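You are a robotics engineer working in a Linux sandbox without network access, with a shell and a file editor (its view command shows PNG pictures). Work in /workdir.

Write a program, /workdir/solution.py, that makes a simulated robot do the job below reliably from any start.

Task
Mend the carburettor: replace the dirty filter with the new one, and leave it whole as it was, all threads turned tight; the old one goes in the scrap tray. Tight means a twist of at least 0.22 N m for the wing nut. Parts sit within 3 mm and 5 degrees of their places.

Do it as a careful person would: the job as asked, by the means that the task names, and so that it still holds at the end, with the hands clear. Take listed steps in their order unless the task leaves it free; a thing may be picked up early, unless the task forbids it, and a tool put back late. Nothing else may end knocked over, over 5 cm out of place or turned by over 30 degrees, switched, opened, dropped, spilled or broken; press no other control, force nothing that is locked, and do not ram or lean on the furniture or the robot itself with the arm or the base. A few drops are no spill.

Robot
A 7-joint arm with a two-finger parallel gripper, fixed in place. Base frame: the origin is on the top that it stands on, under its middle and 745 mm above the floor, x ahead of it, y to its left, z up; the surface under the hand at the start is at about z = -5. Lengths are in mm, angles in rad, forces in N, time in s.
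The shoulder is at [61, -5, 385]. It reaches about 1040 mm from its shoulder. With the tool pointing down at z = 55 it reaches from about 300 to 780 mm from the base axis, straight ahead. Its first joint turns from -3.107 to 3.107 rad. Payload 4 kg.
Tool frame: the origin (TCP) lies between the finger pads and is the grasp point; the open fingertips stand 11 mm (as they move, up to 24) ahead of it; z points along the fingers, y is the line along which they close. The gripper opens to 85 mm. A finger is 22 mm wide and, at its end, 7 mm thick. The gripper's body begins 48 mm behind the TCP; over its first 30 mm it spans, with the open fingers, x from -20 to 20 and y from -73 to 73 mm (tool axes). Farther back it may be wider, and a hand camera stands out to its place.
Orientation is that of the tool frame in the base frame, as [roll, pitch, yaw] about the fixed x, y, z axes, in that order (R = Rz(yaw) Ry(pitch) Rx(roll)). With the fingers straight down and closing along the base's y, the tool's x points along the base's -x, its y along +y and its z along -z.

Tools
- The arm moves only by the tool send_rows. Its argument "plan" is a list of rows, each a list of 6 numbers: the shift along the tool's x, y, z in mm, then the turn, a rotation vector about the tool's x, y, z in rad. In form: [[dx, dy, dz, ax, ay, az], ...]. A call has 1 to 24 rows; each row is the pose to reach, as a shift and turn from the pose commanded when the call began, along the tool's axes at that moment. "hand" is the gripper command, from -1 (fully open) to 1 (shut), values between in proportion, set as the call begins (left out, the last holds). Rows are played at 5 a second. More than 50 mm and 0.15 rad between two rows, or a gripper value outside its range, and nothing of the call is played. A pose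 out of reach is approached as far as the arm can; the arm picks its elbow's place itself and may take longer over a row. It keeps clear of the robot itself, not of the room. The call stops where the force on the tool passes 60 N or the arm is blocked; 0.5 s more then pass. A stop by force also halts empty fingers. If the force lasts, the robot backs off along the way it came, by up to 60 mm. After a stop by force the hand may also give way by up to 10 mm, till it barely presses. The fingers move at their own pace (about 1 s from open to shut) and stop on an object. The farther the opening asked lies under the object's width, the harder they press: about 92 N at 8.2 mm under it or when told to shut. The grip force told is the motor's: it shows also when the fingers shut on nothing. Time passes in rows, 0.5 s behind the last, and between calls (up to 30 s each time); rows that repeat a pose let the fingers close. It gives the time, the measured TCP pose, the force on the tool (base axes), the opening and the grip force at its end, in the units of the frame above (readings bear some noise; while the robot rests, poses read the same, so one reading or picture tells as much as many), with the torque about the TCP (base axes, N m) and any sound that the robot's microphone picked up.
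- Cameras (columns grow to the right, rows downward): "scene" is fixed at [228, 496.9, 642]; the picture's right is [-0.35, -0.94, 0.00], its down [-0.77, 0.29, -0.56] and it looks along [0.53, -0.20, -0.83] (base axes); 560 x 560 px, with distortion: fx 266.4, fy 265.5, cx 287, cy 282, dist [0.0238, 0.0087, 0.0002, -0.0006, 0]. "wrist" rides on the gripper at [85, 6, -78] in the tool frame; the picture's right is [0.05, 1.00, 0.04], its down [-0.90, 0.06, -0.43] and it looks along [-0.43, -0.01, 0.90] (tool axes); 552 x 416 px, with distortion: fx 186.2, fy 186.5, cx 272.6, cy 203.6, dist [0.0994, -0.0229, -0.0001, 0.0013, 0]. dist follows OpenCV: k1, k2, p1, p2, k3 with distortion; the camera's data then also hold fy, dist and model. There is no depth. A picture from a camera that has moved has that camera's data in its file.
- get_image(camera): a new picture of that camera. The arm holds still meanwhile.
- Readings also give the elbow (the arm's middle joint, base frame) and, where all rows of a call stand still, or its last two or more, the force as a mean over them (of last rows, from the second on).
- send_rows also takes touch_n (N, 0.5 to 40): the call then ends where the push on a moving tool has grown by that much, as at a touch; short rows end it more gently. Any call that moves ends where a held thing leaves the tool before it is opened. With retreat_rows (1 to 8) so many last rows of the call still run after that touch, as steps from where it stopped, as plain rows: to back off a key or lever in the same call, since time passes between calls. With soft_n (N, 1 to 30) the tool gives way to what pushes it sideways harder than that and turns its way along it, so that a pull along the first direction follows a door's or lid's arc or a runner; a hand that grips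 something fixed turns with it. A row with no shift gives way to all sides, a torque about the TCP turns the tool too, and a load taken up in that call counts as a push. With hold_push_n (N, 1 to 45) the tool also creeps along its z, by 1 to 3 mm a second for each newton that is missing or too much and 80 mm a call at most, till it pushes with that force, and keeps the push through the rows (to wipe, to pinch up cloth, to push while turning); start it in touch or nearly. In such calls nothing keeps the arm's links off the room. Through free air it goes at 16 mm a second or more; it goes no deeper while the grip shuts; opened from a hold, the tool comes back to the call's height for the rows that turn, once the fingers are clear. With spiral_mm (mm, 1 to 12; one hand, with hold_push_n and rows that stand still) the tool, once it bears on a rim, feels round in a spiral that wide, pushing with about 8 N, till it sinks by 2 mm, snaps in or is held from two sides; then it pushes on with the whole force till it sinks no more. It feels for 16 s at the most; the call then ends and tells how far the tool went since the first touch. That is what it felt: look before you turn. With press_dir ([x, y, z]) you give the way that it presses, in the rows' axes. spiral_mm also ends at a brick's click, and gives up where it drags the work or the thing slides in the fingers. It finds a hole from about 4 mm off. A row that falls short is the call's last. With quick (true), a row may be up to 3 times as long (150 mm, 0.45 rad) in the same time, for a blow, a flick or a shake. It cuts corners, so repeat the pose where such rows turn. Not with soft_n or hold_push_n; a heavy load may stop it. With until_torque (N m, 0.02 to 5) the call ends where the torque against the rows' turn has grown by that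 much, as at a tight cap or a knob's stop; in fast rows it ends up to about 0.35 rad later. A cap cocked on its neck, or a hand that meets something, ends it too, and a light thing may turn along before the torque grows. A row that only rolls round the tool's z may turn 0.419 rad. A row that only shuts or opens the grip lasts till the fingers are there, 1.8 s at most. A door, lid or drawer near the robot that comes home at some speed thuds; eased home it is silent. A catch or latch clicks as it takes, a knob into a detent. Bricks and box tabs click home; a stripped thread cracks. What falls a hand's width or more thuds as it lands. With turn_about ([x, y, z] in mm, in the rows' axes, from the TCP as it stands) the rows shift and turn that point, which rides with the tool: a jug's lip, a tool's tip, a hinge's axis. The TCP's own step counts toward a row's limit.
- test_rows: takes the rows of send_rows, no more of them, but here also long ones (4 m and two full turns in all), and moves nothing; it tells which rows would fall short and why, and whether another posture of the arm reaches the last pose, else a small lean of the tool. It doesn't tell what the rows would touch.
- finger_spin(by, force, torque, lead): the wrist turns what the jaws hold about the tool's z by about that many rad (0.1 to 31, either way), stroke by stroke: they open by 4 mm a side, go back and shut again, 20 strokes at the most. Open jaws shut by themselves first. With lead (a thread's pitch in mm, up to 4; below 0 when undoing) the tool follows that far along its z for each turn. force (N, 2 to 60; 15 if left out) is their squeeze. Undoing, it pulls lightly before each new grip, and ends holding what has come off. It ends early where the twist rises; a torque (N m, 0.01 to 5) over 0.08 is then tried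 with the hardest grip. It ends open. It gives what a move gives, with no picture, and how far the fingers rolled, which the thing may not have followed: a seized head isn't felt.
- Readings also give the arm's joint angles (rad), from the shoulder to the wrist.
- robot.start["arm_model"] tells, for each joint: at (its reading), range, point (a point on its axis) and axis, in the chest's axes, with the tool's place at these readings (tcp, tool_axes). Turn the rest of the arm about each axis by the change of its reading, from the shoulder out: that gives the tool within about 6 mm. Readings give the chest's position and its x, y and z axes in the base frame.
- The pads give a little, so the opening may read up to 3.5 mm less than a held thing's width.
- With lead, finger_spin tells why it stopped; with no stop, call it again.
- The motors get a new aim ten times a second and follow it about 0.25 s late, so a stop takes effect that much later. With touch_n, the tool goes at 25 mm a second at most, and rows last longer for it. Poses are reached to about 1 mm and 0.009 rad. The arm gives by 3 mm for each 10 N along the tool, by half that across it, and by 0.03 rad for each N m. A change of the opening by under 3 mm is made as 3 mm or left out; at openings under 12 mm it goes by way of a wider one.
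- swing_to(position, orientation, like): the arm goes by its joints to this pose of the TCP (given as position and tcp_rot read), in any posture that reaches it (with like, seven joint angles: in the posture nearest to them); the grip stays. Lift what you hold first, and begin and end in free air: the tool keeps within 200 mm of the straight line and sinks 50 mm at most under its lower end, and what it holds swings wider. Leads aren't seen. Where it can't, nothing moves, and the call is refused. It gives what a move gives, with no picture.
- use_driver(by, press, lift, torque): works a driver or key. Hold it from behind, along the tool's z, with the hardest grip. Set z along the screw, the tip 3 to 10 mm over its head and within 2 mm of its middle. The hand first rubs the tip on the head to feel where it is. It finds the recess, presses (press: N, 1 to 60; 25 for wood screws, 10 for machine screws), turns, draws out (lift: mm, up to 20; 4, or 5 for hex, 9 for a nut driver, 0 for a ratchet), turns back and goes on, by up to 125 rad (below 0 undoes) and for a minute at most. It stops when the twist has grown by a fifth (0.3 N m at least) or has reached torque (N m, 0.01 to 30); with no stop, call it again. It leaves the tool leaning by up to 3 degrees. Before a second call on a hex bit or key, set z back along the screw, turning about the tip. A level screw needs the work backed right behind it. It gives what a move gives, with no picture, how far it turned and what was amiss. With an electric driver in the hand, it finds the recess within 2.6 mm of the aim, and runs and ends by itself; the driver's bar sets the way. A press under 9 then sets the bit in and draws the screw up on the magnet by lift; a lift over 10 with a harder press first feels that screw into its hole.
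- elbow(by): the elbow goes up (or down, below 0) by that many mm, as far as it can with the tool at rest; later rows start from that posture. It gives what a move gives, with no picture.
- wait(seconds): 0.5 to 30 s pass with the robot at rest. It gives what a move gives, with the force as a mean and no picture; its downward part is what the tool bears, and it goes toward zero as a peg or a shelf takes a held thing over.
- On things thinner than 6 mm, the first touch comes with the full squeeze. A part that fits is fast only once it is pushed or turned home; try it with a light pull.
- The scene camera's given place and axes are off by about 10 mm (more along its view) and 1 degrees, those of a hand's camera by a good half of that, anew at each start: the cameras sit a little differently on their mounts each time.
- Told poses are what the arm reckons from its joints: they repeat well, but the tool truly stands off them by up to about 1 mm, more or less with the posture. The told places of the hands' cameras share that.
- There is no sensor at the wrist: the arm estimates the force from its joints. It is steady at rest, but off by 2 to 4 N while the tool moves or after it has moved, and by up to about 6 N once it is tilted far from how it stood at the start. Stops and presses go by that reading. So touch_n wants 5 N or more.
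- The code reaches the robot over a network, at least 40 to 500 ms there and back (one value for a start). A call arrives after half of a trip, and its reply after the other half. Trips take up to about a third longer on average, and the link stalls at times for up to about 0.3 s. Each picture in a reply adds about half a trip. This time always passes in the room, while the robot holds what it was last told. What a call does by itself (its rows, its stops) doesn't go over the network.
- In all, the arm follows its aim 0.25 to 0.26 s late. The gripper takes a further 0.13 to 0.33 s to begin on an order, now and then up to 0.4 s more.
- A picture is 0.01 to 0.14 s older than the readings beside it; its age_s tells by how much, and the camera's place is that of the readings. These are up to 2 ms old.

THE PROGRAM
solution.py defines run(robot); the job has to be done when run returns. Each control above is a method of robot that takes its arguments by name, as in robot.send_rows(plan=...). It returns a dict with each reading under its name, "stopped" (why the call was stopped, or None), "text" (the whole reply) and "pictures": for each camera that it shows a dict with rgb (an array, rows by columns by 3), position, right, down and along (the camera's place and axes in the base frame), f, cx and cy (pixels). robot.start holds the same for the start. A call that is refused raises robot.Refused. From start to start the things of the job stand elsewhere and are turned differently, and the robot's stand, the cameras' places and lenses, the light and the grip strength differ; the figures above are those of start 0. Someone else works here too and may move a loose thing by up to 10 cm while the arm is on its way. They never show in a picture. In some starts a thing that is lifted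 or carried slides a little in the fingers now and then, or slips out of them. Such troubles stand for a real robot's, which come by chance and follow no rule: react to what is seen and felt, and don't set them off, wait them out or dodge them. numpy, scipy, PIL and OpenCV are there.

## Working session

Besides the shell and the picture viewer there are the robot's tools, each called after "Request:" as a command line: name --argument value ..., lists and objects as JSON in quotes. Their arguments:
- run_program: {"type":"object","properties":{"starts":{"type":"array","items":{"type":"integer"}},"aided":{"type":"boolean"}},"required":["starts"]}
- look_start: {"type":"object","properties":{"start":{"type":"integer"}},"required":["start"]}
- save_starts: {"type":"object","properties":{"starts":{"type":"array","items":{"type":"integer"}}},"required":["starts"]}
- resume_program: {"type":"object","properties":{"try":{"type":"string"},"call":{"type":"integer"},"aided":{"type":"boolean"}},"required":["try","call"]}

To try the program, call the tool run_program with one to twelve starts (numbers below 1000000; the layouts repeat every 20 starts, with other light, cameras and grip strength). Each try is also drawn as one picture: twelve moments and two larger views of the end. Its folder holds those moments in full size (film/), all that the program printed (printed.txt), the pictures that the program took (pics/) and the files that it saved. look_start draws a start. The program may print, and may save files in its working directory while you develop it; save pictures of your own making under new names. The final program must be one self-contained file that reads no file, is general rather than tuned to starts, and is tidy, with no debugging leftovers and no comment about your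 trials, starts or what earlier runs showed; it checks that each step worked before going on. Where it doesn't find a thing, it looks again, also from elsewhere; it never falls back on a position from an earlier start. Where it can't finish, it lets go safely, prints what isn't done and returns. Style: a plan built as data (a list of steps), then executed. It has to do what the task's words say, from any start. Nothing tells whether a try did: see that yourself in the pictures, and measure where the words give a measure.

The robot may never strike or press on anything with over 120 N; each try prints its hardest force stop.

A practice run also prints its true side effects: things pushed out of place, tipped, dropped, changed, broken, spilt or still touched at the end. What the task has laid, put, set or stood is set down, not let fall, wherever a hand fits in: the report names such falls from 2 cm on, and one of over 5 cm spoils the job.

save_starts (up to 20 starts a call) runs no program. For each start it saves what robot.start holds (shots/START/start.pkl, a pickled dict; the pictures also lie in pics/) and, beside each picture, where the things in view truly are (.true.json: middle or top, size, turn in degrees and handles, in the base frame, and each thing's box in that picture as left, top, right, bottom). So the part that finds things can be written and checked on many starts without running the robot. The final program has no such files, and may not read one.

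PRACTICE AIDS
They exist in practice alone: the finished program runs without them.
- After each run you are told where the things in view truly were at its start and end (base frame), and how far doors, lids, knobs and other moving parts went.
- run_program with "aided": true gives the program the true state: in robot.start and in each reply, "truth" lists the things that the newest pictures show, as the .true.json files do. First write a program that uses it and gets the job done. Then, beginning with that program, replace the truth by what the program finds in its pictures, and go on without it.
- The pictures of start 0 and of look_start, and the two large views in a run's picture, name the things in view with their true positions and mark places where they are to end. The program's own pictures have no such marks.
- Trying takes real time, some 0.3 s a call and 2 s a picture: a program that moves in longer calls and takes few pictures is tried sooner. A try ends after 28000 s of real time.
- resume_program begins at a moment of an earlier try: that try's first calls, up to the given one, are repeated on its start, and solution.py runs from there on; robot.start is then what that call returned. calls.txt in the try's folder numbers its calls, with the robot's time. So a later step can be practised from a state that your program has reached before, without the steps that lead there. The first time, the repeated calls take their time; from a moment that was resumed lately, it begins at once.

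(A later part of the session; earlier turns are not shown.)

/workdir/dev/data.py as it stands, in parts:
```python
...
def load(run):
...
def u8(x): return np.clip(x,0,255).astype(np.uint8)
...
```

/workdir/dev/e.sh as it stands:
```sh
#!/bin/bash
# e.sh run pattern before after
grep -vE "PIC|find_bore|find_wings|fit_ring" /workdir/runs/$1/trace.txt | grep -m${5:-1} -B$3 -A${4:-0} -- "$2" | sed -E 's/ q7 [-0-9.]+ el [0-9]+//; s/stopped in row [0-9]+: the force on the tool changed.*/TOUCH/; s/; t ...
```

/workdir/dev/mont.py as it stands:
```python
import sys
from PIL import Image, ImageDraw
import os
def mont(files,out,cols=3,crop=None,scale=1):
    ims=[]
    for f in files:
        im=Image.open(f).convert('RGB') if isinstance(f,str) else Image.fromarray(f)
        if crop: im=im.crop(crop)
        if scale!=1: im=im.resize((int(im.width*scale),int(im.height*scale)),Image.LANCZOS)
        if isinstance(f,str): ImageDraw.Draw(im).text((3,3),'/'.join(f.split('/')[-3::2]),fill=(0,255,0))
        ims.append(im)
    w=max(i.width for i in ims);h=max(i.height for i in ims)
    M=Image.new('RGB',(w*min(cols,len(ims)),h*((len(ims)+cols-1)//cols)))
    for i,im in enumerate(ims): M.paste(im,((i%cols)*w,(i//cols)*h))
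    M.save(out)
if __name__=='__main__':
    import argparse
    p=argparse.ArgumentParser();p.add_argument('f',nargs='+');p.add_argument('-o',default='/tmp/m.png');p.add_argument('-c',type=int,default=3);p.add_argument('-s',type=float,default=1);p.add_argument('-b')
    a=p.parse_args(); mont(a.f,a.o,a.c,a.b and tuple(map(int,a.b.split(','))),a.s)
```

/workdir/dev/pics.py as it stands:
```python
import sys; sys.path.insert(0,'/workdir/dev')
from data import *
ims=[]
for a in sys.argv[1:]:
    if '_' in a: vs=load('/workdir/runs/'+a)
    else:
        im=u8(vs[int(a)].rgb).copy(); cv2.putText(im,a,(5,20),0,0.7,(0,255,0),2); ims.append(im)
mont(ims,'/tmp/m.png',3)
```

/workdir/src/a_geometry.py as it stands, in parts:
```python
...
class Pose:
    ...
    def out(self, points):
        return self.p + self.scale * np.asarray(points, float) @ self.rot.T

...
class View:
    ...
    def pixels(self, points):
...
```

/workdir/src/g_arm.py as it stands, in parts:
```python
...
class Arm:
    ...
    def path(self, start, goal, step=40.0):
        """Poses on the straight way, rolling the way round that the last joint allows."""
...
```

```bash
cd /workdir && dev/e.sh 014_start0 '!! take off the right' 4 24; dev/e.sh 014_start0 '== fit the new' 0 75
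```

```text
 c174 bring_over/travel/move t 391.1 [284.6 394.4 179.3] y85.7 t0.6 F [-1.1, -1.2, -0.1] Mz -0.03 w 13.7 g 91.9
 * track right wing nut [285.1 395.4 161.8] y85.7 t0.3 d [ 0.5 0.2 -0. ] TRUE [285, 396, 163] y85.0 t1 z[154, 172]
 c176 park_load/bring_over/move t 392.2 [284.3 393.6 179.3] y85.7 t0.6 F [-0.2, 0, 0] Mz 0.04 w 13.7 g 91.6
 c177 park_load/bring_over/move t 397.5 [283.3 393.5 62.9] y85.7 t0.7 F [-0.1, -0.1, 0.5] Mz 0.01 w 0.0 g 31.3 stopped in row 24: the held thing left the tool
!! take off the right wing nut: stopped in row 24: the held thing left the tool
 c178 attempt/let_go/set_opening t 398.7 [283.2 393.5 62.9] y85.7 t0.7 F [-0.1, -0.1, 0.5] Mz 0.0 w 14.0 g 0.1
 c179 attempt/attempt/let_go t 402.3 [283.5 393.3 200.3] y85.7 t0.6 F [-1.1, -0.1, 0.3] Mz -0.07 w 14.0 g 0.0
 c180 look_at/travel/move t 403.3 [282.8 393.4 213.8] y85.7 t0.6 F [-1.2, -1.1, 0.5] Mz 0.07 w 14.0 g 0.1
 c181 look_at/travel/move t 404.8 [241.1 323.2 213.2] y60.5 t0.1 F [1.4, -1.1, 0.9] Mz -0.01 w 14.0 g 0.2
 c182 locate/look_at/set_opening t 406.6 [241.1 323.3 213.1] y60.5 t0.1 F [1.5, -1.2, 0.8] Mz -0.02 w 85.3 g 0.1
 * measure right wing nut [288.1 391.9 161.8] y149.7 t0.3 d [ 3. -3.5 -0. ] TRUE [306, 385, 1] y109.0 t90 z[-10, 12]
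===== take off the lid call 183
 c184 look_at/travel/move t 410.1 [520.1 226.9 190.6] y25.9 t14.3 F [0.2, -1, 2.4] Mz -0.09 w 85.3 g 0.0
 c185 look_at/travel/move t 411.1 [520.6 228. 190.7] y25.9 t14.3 F [-0.1, -0.9, 1.5] Mz -0.07 w 85.3 g 0.0
 * measure lid [580.3 251.4 112.9] y-49.7 t0.2 d [ 0.5 -0.3 0.1] TRUE [580, 251, 116] y130.0 t0 z[104, 129]
 c187 transfer/pick_up/set_opening t 413.5 [521.7 227.5 190.5] y25.9 t14.3 F [0.2, -0.5, 1.8] Mz 0.1 w 54.4 g 0.1
 c188 pick_up/travel/move t 414.8 [575.6 247.5 185.7] y40.4 t17.2 F [0.2, -0.6, 0.7] Mz -0.03 w 54.4 g 0.1
 * track lid [580.1 251.4 112.8] y-49.7 t0.4 d [-0.2 0.1 -0.1] TRUE [580, 251, 116] y130.0 t0 z[104, 129]
 c190 transfer/pick_up/feel t 419.6 [575.5 247.9 140.3] y40.3 t17.2 F [1, -1.1, 0] Mz 0.1 w 54.4 g 0.2
 * track lid [580.2 251.3 112.8] y-49.7 t0.2 d [-0.1 -0.1 -0.1] TRUE [580, 251, 116] y130.0 t0 z[104, 129]
 c192 transfer/pick_up/set_opening t 421.5 [575. 247.9 140.6] y40.3 t17.2 F [-0.3, 0.5, 2.9] Mz -0.08 w 34.9 g 92.0
 c193 transfer/pick_up/feel t 424.1 [575.2 247.5 162. ] y40.3 t17.2 F [-0.1, -2.6, -0.8] Mz 0.17 w 34.9 g 91.1
 * track lid [579.9 251. 134.3] y-49.5 t0.4 d [-0.1 -0.6 0.1] TRUE [580, 251, 138] y130.0 t0 z[126, 150]
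 c195 bring_over/travel/move t 425.3 [575. 247.6 176. ] y40.3 t17.2 F [0, -1.5, -0.6] Mz 0.09 w 34.9 g 91.7
 c196 bring_over/travel/move t 427.5 [474.5 164. 176. ] y40.3 t16.6 F [-0.2, -0.7, -1.7] Mz -0.1 w 34.9 g 91.5
 c197 bring_over/travel/move t 428.4 [474.1 163.2 176. ] y40.3 t16.6 F [-0.3, -0.1, -1.6] Mz -0.08 w 34.9 g 91.9
 * track lid [478.8 166.6 148.5] y-49.5 t0.3 d [0.3 0. 0.2] TRUE [478, 167, 152] y130.0 t1 z[139, 165]
 c199 transfer/bring_over/move t 429.6 [474.2 163.2 176.1] y40.3 t16.6 F [-0.3, 0, -1.5] Mz -0.07 w 34.9 g 91.9
 c200 transfer/bring_over/move t 435.0 [473.6 163.2 60.1] y40.4 t16.9 F [0.8, 0.4, -2.8] Mz -0.07 w 34.9 g 91.8

===== fit the new filter call 241
 c242 look_at/travel/move t 512.9 [703.8 78.2 131.1] y7.0 t14.1 F [0.6, -2.1, 0.7] Mz 0.15 w 85.3 g 0.0
 c243 look_at/travel/move t 513.9 [703.6 78.9 131.3] y7.0 t14.1 F [0.5, -2.2, 0.8] Mz 0.12 w 85.3 g 0.0
 c244 look_at/travel/move t 515.2 [703.1 79.3 121.6] y7.0 t14.1 F [0.7, -2.3, 0.1] Mz 0.16 w 85.3 g 0.2
 * measure new filter [766. 82.5 34.9] y80.6 t0.0 d [-0.9 -1. 1.1] TRUE [766, 82, 16] y-100.0 t0 z[-5, 38]
 c246 transfer/pick_up/set_opening t 517.2 [703.3 79. 121.8] y6.6 t14.1 F [0.3, -0.8, 0.6] Mz 0.06 w 33.5 g 0.2
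 c247 pick_up/travel/move t 521.2 [725. 88.9 79.6] y-99.5 t0.2 F [1.3, -0.1, 0.8] Mz -0.11 w 33.5 g 0.1
 * track new filter None d None TRUE [734, 3, 16] y-99.0 t0 z[-5, 38]
!! fit the new filter: the new filter is no longer where it was
 c249 attempt/attempt/let_go t 524.7 [725.2 89.6 199.9] y-99.4 t0.3 F [-0.9, -0.9, 0.7] Mz -0.22 w 33.5 g 0.1
 c250 look_at/travel/move t 528.7 [702.3 78.9 123.3] y6.6 t14.2 F [-1.3, -0.6, 1.4] Mz -0.02 w 33.5 g 0.0
 c251 locate/look_at/set_opening t 530.3 [702.4 78.9 123.3] y6.6 t14.2 F [-1.4, -0.6, 1.3] Mz -0.03 w 85.3 g 0.1
 * measure new filter None d None TRUE [734, 3, 16] y-99.0 t0 z[-5, 38]
 c253 look_at/travel/move t 533.7 [670.2 5.5 122.7] y0.5 t14.3 F [0.5, -1.9, 0.5] Mz 0.04 w 85.3 g 0.0
 * measure new filter [733.9 3.9 34.7] y81.0 t0.0 d [ 0.3 1.2 -0.3] TRUE [734, 3, 16] y-99.0 t0 z[-5, 38]
 c255 transfer/pick_up/set_opening t 535.5 [670. 5.6 122.5] y0.2 t14.2 F [1.3, -1.5, 1.2] Mz 0.03 w 33.5 g 0.0
 c256 pick_up/travel/move t 538.7 [692.9 10.2 79.1] y81.0 t0.1 F [0.4, -0.5, 1.3] Mz -0.11 w 33.5 g 0.1
 * track new filter [734.2 4. 34.7] y81.2 t0.0 d [0.3 0.1 0. ] TRUE [734, 3, 16] y-99.0 t0 z[-5, 38]
 c258 transfer/pick_up/feel t 543.4 [693.1 10.5 34.3] y81.0 t0.0 F [-0.2, -0.6, 0.4] Mz -0.01 w 33.5 g 0.2
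 * track new filter [735.1 3.4 34.7] y81.5 t0.0 d [ 1.1 -0.5 0. ] TRUE [734, 3, 16] y-99.0 t0 z[-5, 38]
 c260 transfer/pick_up/set_opening t 545.4 [693. 10.7 34.3] y81.0 t0.0 F [-0.1, -0.1, 1.1] Mz -0.06 w 19.1 g 52.6
 c261 transfer/pick_up/feel t 548.0 [693.1 11.1 54.3] y81.0 t0.1 F [1, 0.1, -1.8] Mz -0.06 w 19.1 g 52.7
 * track new filter [734.1 4.1 56.3] y81.0 t0.3 d [-0. -0.2 1.7] TRUE [735, 4, 36] y-99.0 t0 z[14, 58]
 c263 bring_over/travel/move t 550.3 [693.2 10.8 178. ] y81.0 t0.1 F [-0.2, 0.4, -1] Mz -0.12 w 19.1 g 52.5
 c264 bring_over/travel/move t 554.5 [611.1 277.8 177.8] y-49.7 t0.3 F [0.6, -1.2, 0.5] Mz -0.08 w 19.1 g 52.9
 * track new filter [576.5 254.4 163.3] y-49.7 t44.3 d [ -2.6 3. -16.6] TRUE [579, 251, 154] y130.0 t0 z[132, 177]
!! fit the new filter: the new filter has slid far in the fingers
 c266 bring_over/travel/move t 560.4 [611.7 277.7 216.1] y-49.6 t0.3 F [-0.2, -0.6, 0.4] Mz -0.06 w 19.1 g 53.0
 c267 bring_over/travel/move t 564.1 [803.9 85.4 215.7] y-117.0 t44.5 F [-0.5, -0.8, -0.3] Mz -0.07 w 19.1 g 53.2
 * track new filter [773. 116.2 208.4] y-117.1 t0.2 d [0. 0. 0.] TRUE [775, 119, 195] y63.0 t44 z[116, 274]
 c269 park_load/bring_over/move t 565.2 [803.7 85.5 215.3] y-117.0 t44.5 F [-0.5, -0.7, -0.4] Mz -0.11 w 19.1 g 53.6
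 c270 park_load/bring_over/move t 570.6 [804. 85.9 99.2] y-117.0 t44.5 F [-1.2, -0.1, 2.5] Mz -0.23 w 19.1 g 53.2
 c271 park_load/bring_over/move t 572.2 [804.6 85.4 92.2] y-117.2 t44.3 F [-1.1, -0.4, 1.7] Mz -0.19 w 19.1 g 53.7 TOUCH
 c272 attempt/let_go/feel t 573.6 [804.1 85.3 92.1] y-117.2 t44.4 F [0, -2, 1.9] Mz 0.07 w 19.1 g 53.3 TOUCH
 c273 let_go/release/set_opening t 575.0 [803.8 85.7 92. ] y-117.0 t44.4 F [-0.1, -2.7, 2.1] Mz 0.01 w 34.6 g 0.4
 c274 let_go/release/move t 576.7 [804.1 86.1 137.4] y-117.0 t44.4 F [-1, -1, 1.8] Mz -0.13 w 34.6 g 0.0
 c275 attempt/attempt/let_go t 578.9 [803.9 85.7 200. ] y-117.0 t44.4 F [-0.2, -0.5, 1.8] Mz -0.07 w 34.6 g 0.0
 c276 look_at/travel/move t 581.2 [778.5 91.7 192.8] y-85.7 t30.0 F [0, 0.1, 2.3] Mz -0.2 w 34.6 g 0.1 out of reach, approached as far as the arm can: row 7 (row 7: joint 4 
!! fit the new filter: row 1 steps farther than a row can; nothing moved
 c277 attempt/attempt/let_go t 582.2 [777.8 91.7 200. ] y-85.7 t30.0 F [-0.4, -0.5, 2.3] Mz -0.1 w 34.6 g 0.0
!! Not done: fit the new filter; put the lid back; screw the left wing nut tight; screw the right wing nut tight; stand clear.
```

```bash
cd /workdir && dev/e.sh 014_start1 '!! fit the new' 9 3 2; dev/e.sh 014_start3 '!! fit the new' 5 2 2;  dev/e.sh 014_start6 '!! ' 6 1 3
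```

```text
 * track new filter [ 524.3 -393.2 33.5] y60.8 t0.0 d [-1.4 1.1 0. ] TRUE [526, -394, 15] y-121.0 t0 z[-6, 37]
 c223 transfer/pick_up/set_opening t 525.0 [ 561.4 -415.5 34.1] y-120.8 t0.1 F [0, 0.9, 2.6] Mz -0.05 w 19.2 g 41.3
 c224 transfer/pick_up/feel t 527.8 [ 561.5 -415.7 54.4] y-120.8 t0.1 F [-0.3, 0.2, -3.2] Mz 0.03 w 19.2 g 41.8
 * track new filter [ 526.3 -394.6 55.5] y59.2 t0.7 d [0.1 0.2 1.9] TRUE [526, -394, 35] y-121.0 t0 z[14, 57]
 c226 bring_over/travel/move t 534.8 [ 561.6 -415.4 178.2] y-120.8 t0.1 F [0.2, -0.2, -3.3] Mz -0.13 w 18.9 g 41.8
 c227 bring_over/travel/move t 540.5 [ 546.3 -252.7 176.4] y68.7 t0.4 F [-0.8, 0.2, -0.6] Mz -0.08 w 18.9 g 41.7
 c228 bring_over/travel/move t 542.1 [ 539.8 -243.3 175.3] y90.4 t1.8 F [-1.9, -13.4, -4.4] Mz -0.84 w 19.2 g 41.9
 c229 bring_over/travel/move t 543.4 [ 541.7 -239.8 173.7] y91.1 t1.0 F [-2.7, -21.7, -9.3] Mz -1.0 w 20.5 g 47.8
 * track new filter None d None TRUE [583, -241, 153] y87.0 t29 z[89, 216]
!! fit the new filter: the new filter isn't seen in the fingers
 c231 bring_over/travel/move t 554.5 [ 558.4 -401. 171.3] y-85.7 t1.1 F [1.1, -0.9, -1.5] Mz -0.02 w 19.2 g 42.1
 c232 bring_over/travel/move t 555.7 [ 548.9 -412.7 175.8] y-87.5 t0.8 F [0.8, -1.2, -1.5] Mz -0.05 w 19.2 g 42.0
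 * track new filter [ 508.1 -414.9 162.8] y92.2 t44.2 d [ 0.2 -0.5 -13.7] TRUE [508, -413, 155] y-88.0 t29 z[92, 217]
--
 c253 bring_over/travel/move t 609.3 [ 544. -231.6 176.2] y92.4 t0.7 F [-1.7, -0.3, -1.1] Mz -0.06 w 19.2 g 41.6
 * track new filter [ 585. -230.6 178.4] y-87.6 t0.6 d [ 0. -0.2 -0.2] TRUE [586, -230, 159] y92.0 t1 z[135, 182]
 c255 transfer/bring_over/move t 611.6 [ 543.9 -231.5 176.4] y92.4 t0.6 F [-0.7, -0.2, -1] Mz -0.04 w 19.2 g 41.0
 c256 transfer/bring_over/move t 615.1 [ 543.6 -231.8 116.2] y92.4 t0.3 F [1.3, -0.4, 0] Mz 0.06 w 19.2 g 40.7
 * track new filter [ 584.6 -231.2 118.4] y-87.6 t0.3 d [ 0. -0.4 0.1] TRUE [585, -230, 99] y92.0 t1 z[76, 121]
 * lower new filter goal [ 584.7 -230.7 104.1] y-87.6 t0.0 tool z 102.0
 c258 transfer/lower/feel t 618.0 [ 542.9 -232.3 106.6] y92.5 t0.7 F [-0.6, -1.2, -1.3] Mz 0.04 w 19.2 g 41.0 TOUCH
 c259 transfer/lower/feel t 619.7 [ 543.4 -232.6 105.4] y92.7 t0.6 F [-0.8, 0.4, -1.1] Mz 0.09 w 18.9 g 40.9 TOUCH
 c260 transfer/lower/feel t 622.1 [ 543.6 -232.3 103.9] y92.5 t0.2 F [-2.5, 0, 0.3] Mz 0.03 w 18.9 g 40.6 TOUCH
!! fit the new filter: the new filter bears on something too soon
 c261 bring_over/travel/move t 624.9 [ 544.1 -232.1 175.3] y92.4 t0.3 F [-0.7, -0.4, -2.4] Mz -0.06 w 18.9 g 40.6
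 c262 bring_over/travel/move t 630.6 [ 549.8 -413.8 175.6] y-87.4 t0.6 F [-0.5, 0.6, -2.4] Mz -0.07 w 18.9 g 41.1
 c263 bring_over/travel/move t 631.9 [ 549.6 -414.2 176. ] y-87.4 t0.3 F [-0.7, -0.3, -1.6] Mz -0.06 w 18.9 g 40.9

 * track new filter [ 584.7 -377.6 52.3] y112.4 t0.1 d [-0.6 1.4 0.6] TRUE [586, -378, 33] y-68.0 t0 z[12, 54]
 c263 bring_over/travel/move t 651.1 [ 548. -393.2 176.7] y-67.6 t0.2 F [0.8, -0.2, -0.6] Mz -0.14 w 18.7 g 53.3
 c264 bring_over/travel/move t 656.5 [ 629.9 -198.4 173.9] y95.8 t0.5 F [0.6, -0.3, -1.8] Mz -0.2 w 18.7 g 53.3
 c265 bring_over/travel/move t 657.8 [ 629.6 -199.3 174.7] y95.7 t0.2 F [0.5, 0.1, -1.7] Mz -0.22 w 18.7 g 53.1
 * track new filter [ 588.1 -189.9 172.7] y-84.3 t44.5 d [-1.4 14.1 -1.7] TRUE [589, -203, 155] y96.0 t1 z[132, 178]
!! fit the new filter: the new filter has slid far in the fingers
 c267 bring_over/travel/move t 665.4 [ 629.4 -199.3 216.7] y95.7 t0.2 F [-0.1, 0.6, -2.6] Mz -0.01 w 18.7 g 53.5
 c268 bring_over/travel/move t 669.5 [ 634.6 -261.6 215.9] y0.1 t19.1 F [0.7, -0.7, -2.3] Mz -0.06 w 18.7 g 53.3 out of reach, approached as far as the arm can: row 15 (row 15: joint 
 c269 look_at/travel/move t 673.2 [ 633.1 -261.1 233.9] y0.1 t18.6 F [0.2, 0.8, -1.9] Mz 0.1 w 18.7 g 53.6 out of reach, approached as far as the arm can: row 2 (row 2: joint 4,
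!! fit the new filter: the arm falls short
 c270 bring_over/travel/move t 675.3 [ 633.1 -261.1 233.8] y0.1 t18.6 F [0.2, 0.8, -1.9] Mz 0.09 w 18.7 g 53.9 out of reach, approached as far as the arm can: row 1 (row 1: joint 4,
 c271 attempt/let_go/feel t 681.0 [ 633.3 -261.5 174.4] y0.1 t18.6 F [-0.1, 0.2, -0.7] Mz 0.2 w 18.7 g 53.8

 * track lid [ 271.9 -635.2 120.6] y-136.4 t0.3 d [ 0.3 0. -0.3] TRUE [271, -635, 124] y44.0 t0 z[112, 137]
 c167 transfer/pick_up/feel t 402.4 [ 264.4 -627.6 148.8] y-46.3 t25.9 F [2, -1.2, 1.6] Mz 0.16 w 54.2 g 0.2
 * track lid [ 271.7 -635. 120.5] y-136.5 t0.3 d [ 0.1 0.3 -0.4] TRUE [271, -635, 124] y44.0 t0 z[112, 137]
 c169 transfer/pick_up/set_opening t 404.7 [ 264.7 -627.5 148.9] y-46.1 t26.0 F [1.9, -0.9, 3.9] Mz -0.07 w 36.0 g 54.9
 c170 transfer/pick_up/feel t 407.5 [ 264.9 -627.6 170.1] y-46.0 t25.8 F [1.9, -2.2, -1.7] Mz -0.19 w 36.0 g 54.7
 * track lid None d None TRUE [272, -635, 146] y44.0 t0 z[133, 159]
!! take off the lid: the lid isn't seen in the fingers
 c172 bring_over/travel/move t 410.9 [ 264.6 -627.4 190.1] y-46.0 t25.8 F [0.8, -1.7, -1.3] Mz -0.02 w 36.0 g 55.1
--
 c235 transfer/bring_over/move t 535.1 [ 240.7 -603.6 127.6] y-136.2 t26.0 F [0.1, 0.2, 0.3] Mz 0.04 w 19.9 g 42.2
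 * track new filter [ 271. -634. 128.6] y43.8 t0.3 d [0.2 0.2 0.1] TRUE [272, -635, 107] y-136.0 t0 z[84, 130]
 * lower new filter goal [ 271. -634.3 114. ] y43.5 t0.0 tool z 112.8
 c237 transfer/lower/feel t 538.0 [ 240.7 -603.7 114.5] y-136.3 t26.0 F [-1.1, -0.1, 1.8] Mz 0.14 w 19.9 g 42.2 TOUCH
 c238 transfer/lower/feel t 539.7 [ 240.9 -603.7 114.4] y-136.2 t26.1 F [-1.3, -0.2, 1.1] Mz 0.09 w 19.9 g 42.1 TOUCH
 c239 transfer/lower/feel t 541.9 [ 241. -603.8 114.4] y-136.3 t26.2 F [-4.2, 9.5, 22.5] Mz 0.23 w 19.9 g 42.2
!! fit the new filter: the new filter bears on something too soon
 c240 bring_over/travel/move t 544.8 [ 241.7 -603.4 193.4] y-136.4 t26.2 F [-0.5, -0.5, -2.1] Mz -0.05 w 19.9 g 42.3
--
 c286 transfer/pick_up/set_opening t 633.3 [ 16.4 -809.1 34.8] y-113.8 t26.1 F [1.4, -1.1, 1.7] Mz -0.11 w 36.0 g 53.1
 c287 transfer/pick_up/feel t 636.1 [ 16.7 -808.3 56.6] y-113.8 t25.9 F [1, -1.1, -2.4] Mz -0.35 w 36.0 g 53.0
 * track lid [ 12.6 -817.6 27.6] y156.0 t1.4 d [-0.3 -0.8 -1. ] TRUE [13, -817, 32] y-24.0 t0 z[19, 45]
 c289 bring_over/travel/move t 639.2 [ 16.5 -808.4 186. ] y-113.8 t26.0 F [0.5, -0.6, -2.6] Mz 0.01 w 36.0 g 53.0
 c290 bring_over/travel/move t 643.6 [ 264.8 -627.6 185.9] y-46.1 t24.4 F [-0.7, -1.4, -1.6] Mz 0.07 w 36.0 g 53.1
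 * track lid None d None TRUE [271, -635, 161] y44.0 t2 z[147, 176]
!! put the lid back: the lid isn't seen in the fingers
 c292 bring_over/travel/move t 647.1 [ 264.5 -627.4 191.4] y-46.0 t24.4 F [0.2, -1.2, -2.3] Mz -0.17 w 36.0 g 52.8
```

```bash
cd /workdir && for r in 0 1 3 6; do grep -B400 -m3 '!! ' runs/014_start$r/trace.txt | grep -E "PIC|!!" | grep -B1 '!!' | grep -v '^--' | sed "s/^/$r/"; done
```

```text
0   c175 PIC 23 bring_over/sense_load/look
0!! take off the right wing nut: stopped in row 24: the held thing left the tool; the commanded pose is now the measured one
0   c248 PIC 42 pick_up/expect_in_place/look
0!! fit the new filter: the new filter is no longer where it was
0   c265 PIC 48 bring_over/sense_load/look
0!! fit the new filter: the new filter has slid far in the fingers
1   c230 PIC 46 bring_over/sense_load/look
1!! fit the new filter: the new filter isn't seen in the fingers
1   c257 PIC 53 bring_over/sense_load/look
1!! fit the new filter: the new filter bears on something too soon
1   c484 PIC 85 stand_clear/look_at/look
1!! The filter is replaced and both wing nuts are tight.
3   c266 PIC 46 bring_over/sense_load/look
3!! fit the new filter: the new filter has slid far in the fingers
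3!! fit the new filter: the arm falls short
3   c496 PIC 84 bring_over/sense_load/look
3!! screw the right wing nut tight: the right wing nut doesn't take the thread
6   c171 PIC 29 pick_up/sense_load/look
6!! take off the lid: the lid isn't seen in the fingers
6   c236 PIC 47 bring_over/sense_load/look
6!! fit the new filter: the new filter bears on something too soon
6   c291 PIC 62 bring_over/sense_load/look
6!! put the lid back: the lid isn't seen in the fingers
```

```bash
cd /workdir && python3 dev/pics.py 014_start0 48 24 014_start1 45 46 014_start3 46 014_start6 28 29 62 47
```

```text
(no output)
```

View /tmp/m.png

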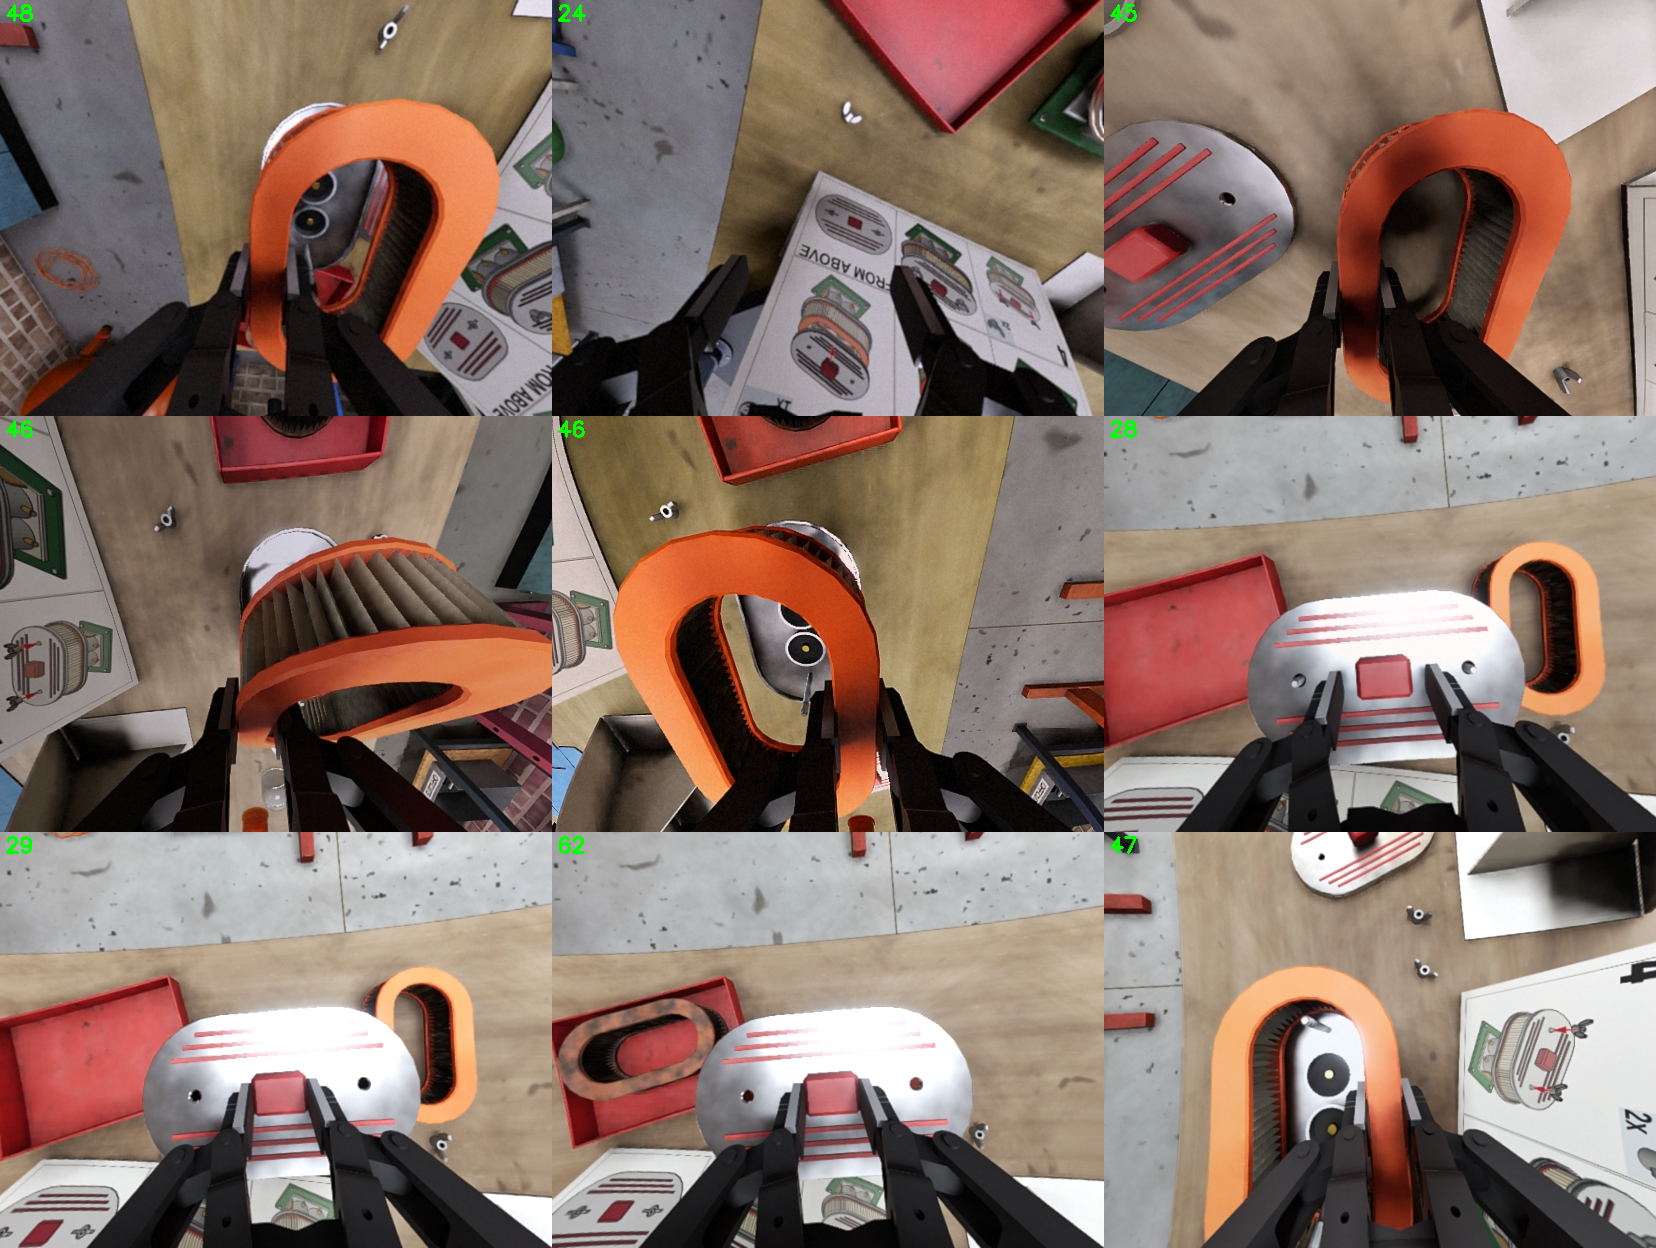

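```bash
cd /workdir && dev/e.sh 014_start3 '== screw the right' 0 46 | cut -c1-160 | tail -36; dev/e.sh 014_start3 '== screw the left' 0 30 | cut -c1-160 | tail -14;  grep -E "tighten|torque" runs/014_start[13]/trace.txt | awk '{print $2,$3,$5,$9,$10,$11,$12,$13,$14,$15,$16,$17,$18,$19,$20,$21,$22}' | cut -c1-130
```

```text
 c435 start_thread/pick_up/feel t 1066.8 [ 449.3 -244.6 31.3] y76.0 t0.2 F [0.5, -0.7, -1.8] Mz 0.09 w 13.3 g 67.5
 * track right wing nut [ 449.5 -243.6 14.9] y76.0 t0.2 d [0.3 1.2 0. ] TRUE [450, -243, 14] y-104.0 t0 z[6, 22]
 c437 bring_over/travel/move t 1070.0 [ 449.3 -245. 158.6] y76.0 t0.2 F [-0.8, 0.1, -1.1] Mz -0.18 w 13.3 g 67.6
 c438 bring_over/travel/move t 1072.7 [ 595. -260.5 158. ] y64.3 t0.2 F [-0.7, -0.3, -0.9] Mz -0.03 w 13.3 g 68.1
 * track right wing nut [ 591. -267.7 141.5] y64.3 t0.2 d [-4.4 -8.1 -0. ] TRUE [595, -259, 141] y-116.0 t0 z[133, 150]
 c440 start_thread/bring_over/move t 1074.7 [ 599.5 -252.8 158.3] y64.3 t0.2 F [-0.1, 0.4, -0.2] Mz -0.06 w 13.3 g 67.7
 c441 start_thread/bring_over/move t 1076.4 [ 599.4 -253. 148.2] y64.3 t0.2 F [-0.8, 0.2, -0.2] Mz 0.01 w 13.3 g 67.9
 * track right wing nut [ 596.8 -260.1 131.8] y64.3 t0.2 d [1.4 0.1 0. ] TRUE [600, -252, 131] y-116.0 t0 z[122, 139]
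 c443 start_thread/bring_over/move t 1078.5 [ 597.8 -253.1 148.2] y64.3 t0.2 F [-0.4, 0, -0.5] Mz -0.04 w 13.3 g 67.7
 * track right wing nut [ 595.2 -260.2 131.8] y64.3 t0.2 d [0. 0. 0.] TRUE [598, -252, 131] y-116.0 t0 z[123, 139]
 * lower right wing nut goal [ 595.2 -260.1 124. ] y64.1 t0.0 tool z 140.4
 c445 start_thread/lower/feel t 1081.4 [ 597.9 -252.2 137.1] y64.3 t0.2 F [0, 0.6, 0.2] Mz -0.12 w 13.3 g 67.8 TOUCH
 c446 attempt/screw_on_nut/start_thread t 1082.7 [ 598. -252.2 137.1] y64.3 t0.1 F [-0.1, 0.6, 1.8] Mz -0.11 w 13.3 g 68.3
 c447 screw_on_nut/start_thread/roll t 1088.5 [ 591.2 -268.1 137. ] y-126.6 t0.3 F [-0.4, -1.5, 3.3] Mz -0.04 w 13.3 g 67.6
 c448 screw_on_nut/start_thread/roll t 1090.1 [ 588.6 -266.2 136.9] y-150.6 t0.2 F [-1.6, -2.7, 4.1] Mz 0.03 w 13.3 g 67.8
 c449 start_thread/thread_holds/feel t 1092.0 [ 589.5 -264.1 143.5] y-150.2 t0.0 F [-1, -0.8, -1.9] Mz -0.06 w 13.3 g 67.3
 c450 bring_over/travel/move t 1093.6 [ 589.2 -263.9 168.6] y-150.2 t0.0 F [0.2, 0.5, -1.7] Mz -0.09 w 13.3 g 67.9
 c451 bring_over/travel/move t 1099.3 [ 597.8 -252.8 167.7] y40.4 t0.3 F [-0.3, 0.1, -0.9] Mz -0.04 w 13.3 g 68.3
 c452 bring_over/travel/move t 1101.0 [ 599.4 -251. 168.6] y64.3 t0.3 F [0.3, 0.4, -1.3] Mz 0.06 w 13.3 g 68.2
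 c453 bring_over/travel/move t 1102.4 [ 598.8 -251.5 168.9] y64.2 t0.2 F [0.6, 0.4, -1.2] Mz 0.06 w 13.3 g 67.5
 * track right wing nut [ 596. -258.4 152.4] y64.2 t0.2 d [-0.2 0.1 -0. ] TRUE [599, -250, 152] y-116.0 t1 z[143, 160]
 c455 start_thread/bring_over/move t 1104.4 [ 598.8 -251.4 168.8] y64.2 t0.2 F [0.6, 0.5, -1.2] Mz 0.07 w 13.3 g 67.3
 c456 start_thread/bring_over/move t 1106.6 [ 598.9 -250.7 148.5] y64.2 t0.3 F [-0.5, 0.3, -0.6] Mz 0.15 w 13.3 g 67.5
 c457 start_thread/bring_over/move t 1107.9 [ 598.1 -251.6 148.6] y64.2 t0.3 F [-0.3, 0.2, -0.4] Mz 0.11 w 13.3 g 67.9
 * track right wing nut [ 595.4 -258.8 132.1] y64.2 t0.3 d [ 0.1 -0.3 -0. ] TRUE [599, -250, 132] y-116.0 t1 z[123, 140]
 * lower right wing nut goal [ 595.8 -258.8 124. ] y64.1 t0.0 tool z 140.4
 c459 start_thread/lower/feel t 1110.9 [ 598.2 -251.7 136.7] y64.2 t0.2 F [-0.9, 0.8, 3.4] Mz -0.01 w 13.3 g 67.5
 c460 attempt/screw_on_nut/start_thread t 1112.3 [ 598.6 -251.6 136.6] y64.2 t0.2 F [-1.4, 1, 4.8] Mz -0.01 w 13.3 g 68.0
 c461 screw_on_nut/start_thread/roll t 1118.0 [ 590.3 -270.1 136.2] y-126.4 t0.3 F [1.8, -1.1, 2] Mz -0.18 w 13.3 g 68.0
 c462 screw_on_nut/start_thread/roll t 1119.7 [ 587.3 -267.5 136.4] y-150.1 t0.3 F [-0.3, -2.3, 3.2] Mz -0.2 w 13.3 g 67.7
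 c463 start_thread/thread_holds/feel t 1121.7 [ 587.8 -264.6 140.4] y-150.1 t0.2 F [-0.5, 0, -0.9] Mz -0.24 w 13.3 g 67.2
 c464 bring_over/travel/move t 1123.1 [ 587. -264.2 158.4] y-150.1 t0.3 F [-0.5, -0.1, -1.4] Mz -0.33 w 13.3 g 68.2
 c465 bring_over/travel/move t 1128.8 [ 596.1 -255.4 158. ] y40.3 t0.1 F [-0.2, -0.7, -1] Mz -0.07 w 13.3 g 68.1
 c466 bring_over/travel/move t 1130.5 [ 597.1 -254.4 158. ] y64.3 t0.1 F [-0.1, -0.5, -0.8] Mz -0.07 w 13.3 g 67.5
 * track right wing nut [ 594.2 -261.6 141.6] y64.3 t0.1 d [-0.2 0.1 -0. ] TRUE [597, -253, 141] y-116.0 t1 z[132, 150]

 * track left wing nut [ 584. -148.4 132.3] y73.8 t0.2 d [ 0.1 0.2 -0. ] TRUE [584, -149, 131] y-105.0 t0 z[122, 139]
 * lower left wing nut goal [ 583.5 -148.4 124. ] y74.2 t0.0 tool z 141.1
 c348 start_thread/lower/feel t 834.9 [ 583.4 -148.9 140.4] y73.8 t0.1 F [0.7, 1, 0.5] Mz -0.1 w 12.9 g 67.5 TOUCH
 c349 attempt/screw_on_nut/start_thread t 836.2 [ 583.4 -148.9 140.4] y73.8 t0.1 F [-0.1, 1.1, 2.8] Mz -0.11 w 12.9 g 67.3
 c350 screw_on_nut/start_thread/roll t 842.0 [ 583.9 -148.2 140. ] y-116.9 t0.3 F [0.6, 2.5, 2.6] Mz 0.07 w 12.5 g 67.1
 c351 screw_on_nut/start_thread/roll t 843.6 [ 584.1 -148.2 140. ] y-140.8 t0.1 F [1.7, 2.4, 2.9] Mz 0.0 w 12.5 g 68.1
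 c352 start_thread/thread_holds/feel t 845.6 [ 584.2 -148.1 140. ] y-140.8 t0.3 F [0.7, 1.6, 1.3] Mz -0.03 w 12.5 g 67.5 TOUCH
 c353 screw_on_nut/start_thread/thread_holds t 846.9 [ 584.2 -148.1 140. ] y-140.7 t0.3 F [-0.4, 0.9, 2.7] Mz -0.03 w 12.5 g 67.8
 c354 screw_on_nut/start_thread/set_opening t 848.7 [ 584.3 -148.2 138.8] y-141.0 t0.2 F [0.2, 0.7, 0.3] Mz -0.1 w 44.1 g 0.1
 c355 screw_on_nut/start_thread/move t 850.6 [ 584.6 -148.1 173.8] y-141.0 t0.2 F [-0.8, 0.7, -2] Mz -0.02 w 44.1 g 0.0
 c356 look_at/travel/move t 855.0 [ 500. -128.9 171.1] y-16.0 t0.2 F [-0.3, 0.5, -0.2] Mz 0.05 w 44.1 g 0.0
 c357 grip_on_stud/look_at/set_opening t 856.9 [ 500.1 -128.8 170.9] y-16.0 t0.2 F [-0.3, 0.5, -0.2] Mz 0.04 w 85.0 g 0.1
 * measure left wing nut [ 583.4 -148.6 123.4] y-121.8 t0.0 d [-0.1 -0.2 0. ] TRUE [584, -148, 121] y59.0 t0 z[113, 130]

c386 run_down/stroke/roll 908.2 139.1] y20.0 t0.2 F [0.9, 1.0, 1.2] Mz -0.5 w 12.4 g 70.3 q7
c387 run_down/tighten/roll 909.4 139.1] y19.3 t0.2 F [0.1, -1.0, 0.4] Mz 0.13 w 12.4 g 70.6 q7
c388 run_down/tighten/roll 910.5 139.1] y18.0 t0.2 F [0.7, 0.8, 0.5] Mz 0.42 w 12.4 g 70.7 q7
c389 run_down/tighten/roll 911.5 139.1] y16.3 t0.2 F [2.3, 0.3, 0.2] Mz 0.43 w 12.4 g 70.8 q7
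c390 run_down/tighten/roll 912.6 139.1] y14.8 t0.1 F [-0.7, -0.9, 3.1] Mz 0.33 w 12.4 g 70.5 q7
c391 run_down/tighten/roll 913.8 139.1] y12.8 t0.1 F [0.0, -0.3, 1.0] Mz 0.31 w 12.4 g 71.0 q7
c392 run_down/tighten/roll 914.9 139.1] y11.4 t0.1 F [-1.8, -1.4, 0.9] Mz 0.29 w 12.4 g 70.9 q7
c393 run_down/tighten/roll 915.9 139.1] y9.6 t0.1 F [0.5, 0.4, 0.8] Mz 0.48 w 12.4 g 70.4 q7
c394 run_down/tighten/roll 917.0 139.1] y7.9 t0.0 F [0.0, -0.7, 1.3] Mz 0.39 w 12.4 g 70.9 q7
c395 run_down/tighten/roll 918.1 139.1] y6.2 t0.0 F [-0.1, -0.9, 1.5] Mz 0.42 w 12.4 g 70.6 q7
c396 run_down/tighten/roll 919.2 139.1] y4.5 t0.0 F [-0.2, -0.2, 0.8] Mz 0.65 w 12.4 g 71.4 q7
c397 run_down/tighten/roll 920.3 139.1] y2.8 t0.0 F [-0.6, 0.2, 1.4] Mz 0.6 w 12.4 g 70.7 q7
c398 run_down/tighten/roll 921.4 139.1] y1.1 t0.3 F [0.0, -0.3, 2.3] Mz 0.47 w 12.4 g 70.6 q7
c399 run_down/tighten/roll 922.5 139.1] y-0.3 t0.3 F [-0.8, -1.2, 1.5] Mz 0.62 w 12.4 g 70.0 q7
c400 run_down/tighten/roll 923.6 139.1] y-2.1 t0.2 F [-0.4, -1.0, 2.1] Mz 0.73 w 12.7 g 70.7 q7
c467 run_down/stroke/roll 1092.7 139.3] y26.7 t0.3 F [1.3, 0.5, -0.2] Mz -0.37 w 12.4 g 70.3 q7
c468 run_down/tighten/roll 1093.7 139.3] y25.9 t0.3 F [0.8, -0.6, 0.2] Mz 0.27 w 12.4 g 70.7 q7
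c469 run_down/tighten/roll 1094.8 139.3] y24.6 t0.4 F [-0.6, -0.2, 0.4] Mz 0.36 w 12.4 g 70.8 q7
c470 run_down/tighten/roll 1096.0 139.3] y23.0 t0.2 F [-1.4, -1.9, 1.3] Mz 0.32 w 12.4 g 70.9 q7
c471 run_down/tighten/roll 1097.1 139.3] y21.3 t0.3 F [-1.4, 0.0, 0.2] Mz 0.31 w 12.4 g 70.6 q7
c472 run_down/tighten/roll 1098.2 139.3] y19.7 t0.4 F [0.8, -1.0, -0.2] Mz 0.51 w 12.7 g 70.8 q7
c473 run_down/tighten/roll 1099.3 139.3] y17.9 t0.1 F [-0.7, -0.3, 1.5] Mz 0.4 w 12.7 g 70.9 q7
c474 run_down/tighten/roll 1100.3 139.3] y16.2 t0.2 F [1.0, 0.4, -0.3] Mz 0.41 w 12.7 g 70.8 q7
c475 run_down/tighten/roll 1101.4 139.3] y14.4 t0.2 F [-0.4, 0.9, 0.6] Mz 0.57 w 12.7 g 71.4 q7
c476 run_down/tighten/roll 1102.6 139.3] y12.9 t0.1 F [-1.2, 0.2, 0.7] Mz 0.56 w 12.7 g 70.6 q7
c477 run_down/tighten/roll 1103.7 139.2] y11.1 t0.1 F [-1.3, -0.2, 1.1] Mz 0.61 w 12.7 g 70.9 q7
c478 run_down/tighten/roll 1104.8 139.2] y9.5 t0.3 F [1.3, -1.0, 1.2] Mz 0.74 w 12.7 g 70.8 q7
c402 run_down/stroke/roll 1011.8 133.5] y69.8 t0.3 F [0.2, 0.5, 0.3] Mz -0.55 w 12.5 g 67.6 q7
c403 run_down/tighten/roll 1012.9 133.5] y68.8 t0.3 F [0.5, -0.1, 0.2] Mz -0.08 w 12.5 g 66.9 q7
c404 run_down/tighten/roll 1014.1 133.5] y67.5 t0.3 F [1.0, -0.5, -0.1] Mz 0.14 w 12.5 g 67.9 q7
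c405 run_down/tighten/roll 1015.3 133.4] y66.1 t0.4 F [0.5, -1.1, 0.5] Mz 0.38 w 12.5 g 67.8 q7
c406 run_down/tighten/roll 1016.5 133.4] y64.4 t0.4 F [0.9, -0.1, -0.1] Mz 0.34 w 12.5 g 67.5 q7
c407 run_down/tighten/roll 1017.7 133.4] y62.9 t0.4 F [0.7, -0.7, -0.4] Mz 0.33 w 12.5 g 67.8 q7
c408 run_down/tighten/roll 1018.9 133.4] y61.0 t0.5 F [1.1, -0.2, -0.1] Mz 0.34 w 12.5 g 68.0 q7
c409 run_down/tighten/roll 1020.0 133.4] y59.5 t0.3 F [0.7, -0.6, -0.9] Mz 0.3 w 12.5 g 67.4 q7
c410 run_down/tighten/roll 1021.2 133.4] y57.4 t0.4 F [0.7, -0.9, -0.1] Mz 0.52 w 12.5 g 67.7 q7
c411 run_down/tighten/roll 1022.3 133.4] y56.0 t0.4 F [0.4, -0.5, 0.1] Mz 0.52 w 12.5 g 68.2 q7
c412 run_down/tighten/roll 1023.5 133.4] y54.3 t0.5 F [0.1, -0.4, -0.7] Mz 0.4 w 12.5 g 67.9 q7
c413 run_down/tighten/roll 1024.7 133.4] y52.4 t0.5 F [0.6, -1.6, -0.5] Mz 0.6 w 12.5 g 67.7 q7
c414 run_down/tighten/roll 1025.9 133.4] y50.8 t0.5 F [1.2, -1.1, -0.6] Mz 0.35 w 12.5 g 67.8 q7
c415 run_down/tighten/roll 1027.0 133.4] y49.1 t0.4 F [1.0, -1.0, -0.4] Mz 0.52 w 12.5 g 67.8 q7
c416 run_down/tighten/roll 1028.2 133.4] y47.5 t0.5 F [1.5, -0.5, -0.8] Mz 0.65 w 12.5 g 67.4 q7
c417 run_down/tighten/roll 1029.3 133.4] y46.0 t0.5 F [2.2, 0.0, -0.8] Mz 0.64 w 12.5 g 67.4 q7
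c418 run_down/tighten/roll 1030.5 133.4] y44.2 t0.4 F [0.9, -0.2, -0.4] Mz 0.55 w 12.9 g 67.7 q7
c419 run_down/tighten/roll 1031.6 133.4] y42.5 t0.5 F [0.6, -1.5, -0.2] Mz 0.39 w 12.9 g 67.1 q7
c420 run_down/tighten/roll 1032.8 133.4] y40.7 t0.4 F [0.6, -1.0, 0.1] Mz 0.58 w 12.9 g 67.7 q7
c421 run_down/tighten/roll 1033.9 133.4] y39.1 t0.5 F [0.9, -0.4, -0.3] Mz 0.8 w 12.9 g 68.3 q7
c617 run_down/stroke/roll 1500.9 134.1] y45.9 t0.3 F [-0.3, 0.2, -1.3] Mz -0.23 w 12.5 g 67.4 q7
c618 run_down/tighten/roll 1502.0 134.1] y45.1 t0.2 F [-0.4, -0.3, -1.1] Mz 0.21 w 12.5 g 68.0 q7
c619 run_down/tighten/roll 1503.1 134.1] y43.8 t0.3 F [0.9, -0.4, -1.8] Mz 0.42 w 12.5 g 68.0 q7
c620 run_down/tighten/roll 1504.2 134.1] y42.1 t0.3 F [0.8, -0.7, -2.4] Mz 0.44 w 12.5 g 68.1 q7
c621 run_down/tighten/roll 1505.4 134.1] y40.4 t0.4 F [0.6, -0.4, -2.5] Mz 0.5 w 12.5 g 67.5 q7
c622 run_down/tighten/roll 1506.7 134.1] y38.6 t0.4 F [1.1, -0.5, -2.1] Mz 0.58 w 12.5 g 67.6 q7
c623 run_down/tighten/roll 1507.8 134.1] y37.1 t0.5 F [0.4, -0.7, -2.0] Mz 0.48 w 12.5 g 68.0 q7
c624 run_down/tighten/roll 1508.9 134.1] y35.4 t0.5 F [0.6, 0.2, -1.1] Mz 0.78 w 12.5 g 67.5 q7
```

```bash
cd /workdir && python3 - <<'E'
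import sys; sys.path.insert(0,'dev')
from data import *
ims=[]
for r in ('014_start3','014_start1','014_start6','012_start6'):
    vs=load('runs/'+r)
    idx=[i for i,v in enumerate(vs) if 'sense_load' in v.tag and v.opening<15]
    if r=='014_start3': idx=idx[:4:2]+idx[4:10]
    elif r=='014_start1': idx=idx[:4:2]+idx[4:10]
    else: idx=idx[:4]
    for i in idx:
        v=vs[i]; u=v.pixels(v.tool.out([0,0,14])).astype(int)
        im=cv2.resize(u8(v.rgb[u[1]-50:u[1]+35,u[0]-28:u[0]+28]),None,fx=4,fy=4,interpolation=cv2.INTER_CUBIC)
        cv2.putText(im,r[-1]+':%d'%i,(5,20),0,0.6,(0,255,0),2); ims.append(im)
mont(ims,'/tmp/m.png',8)
E
```

```text
(no output)
```

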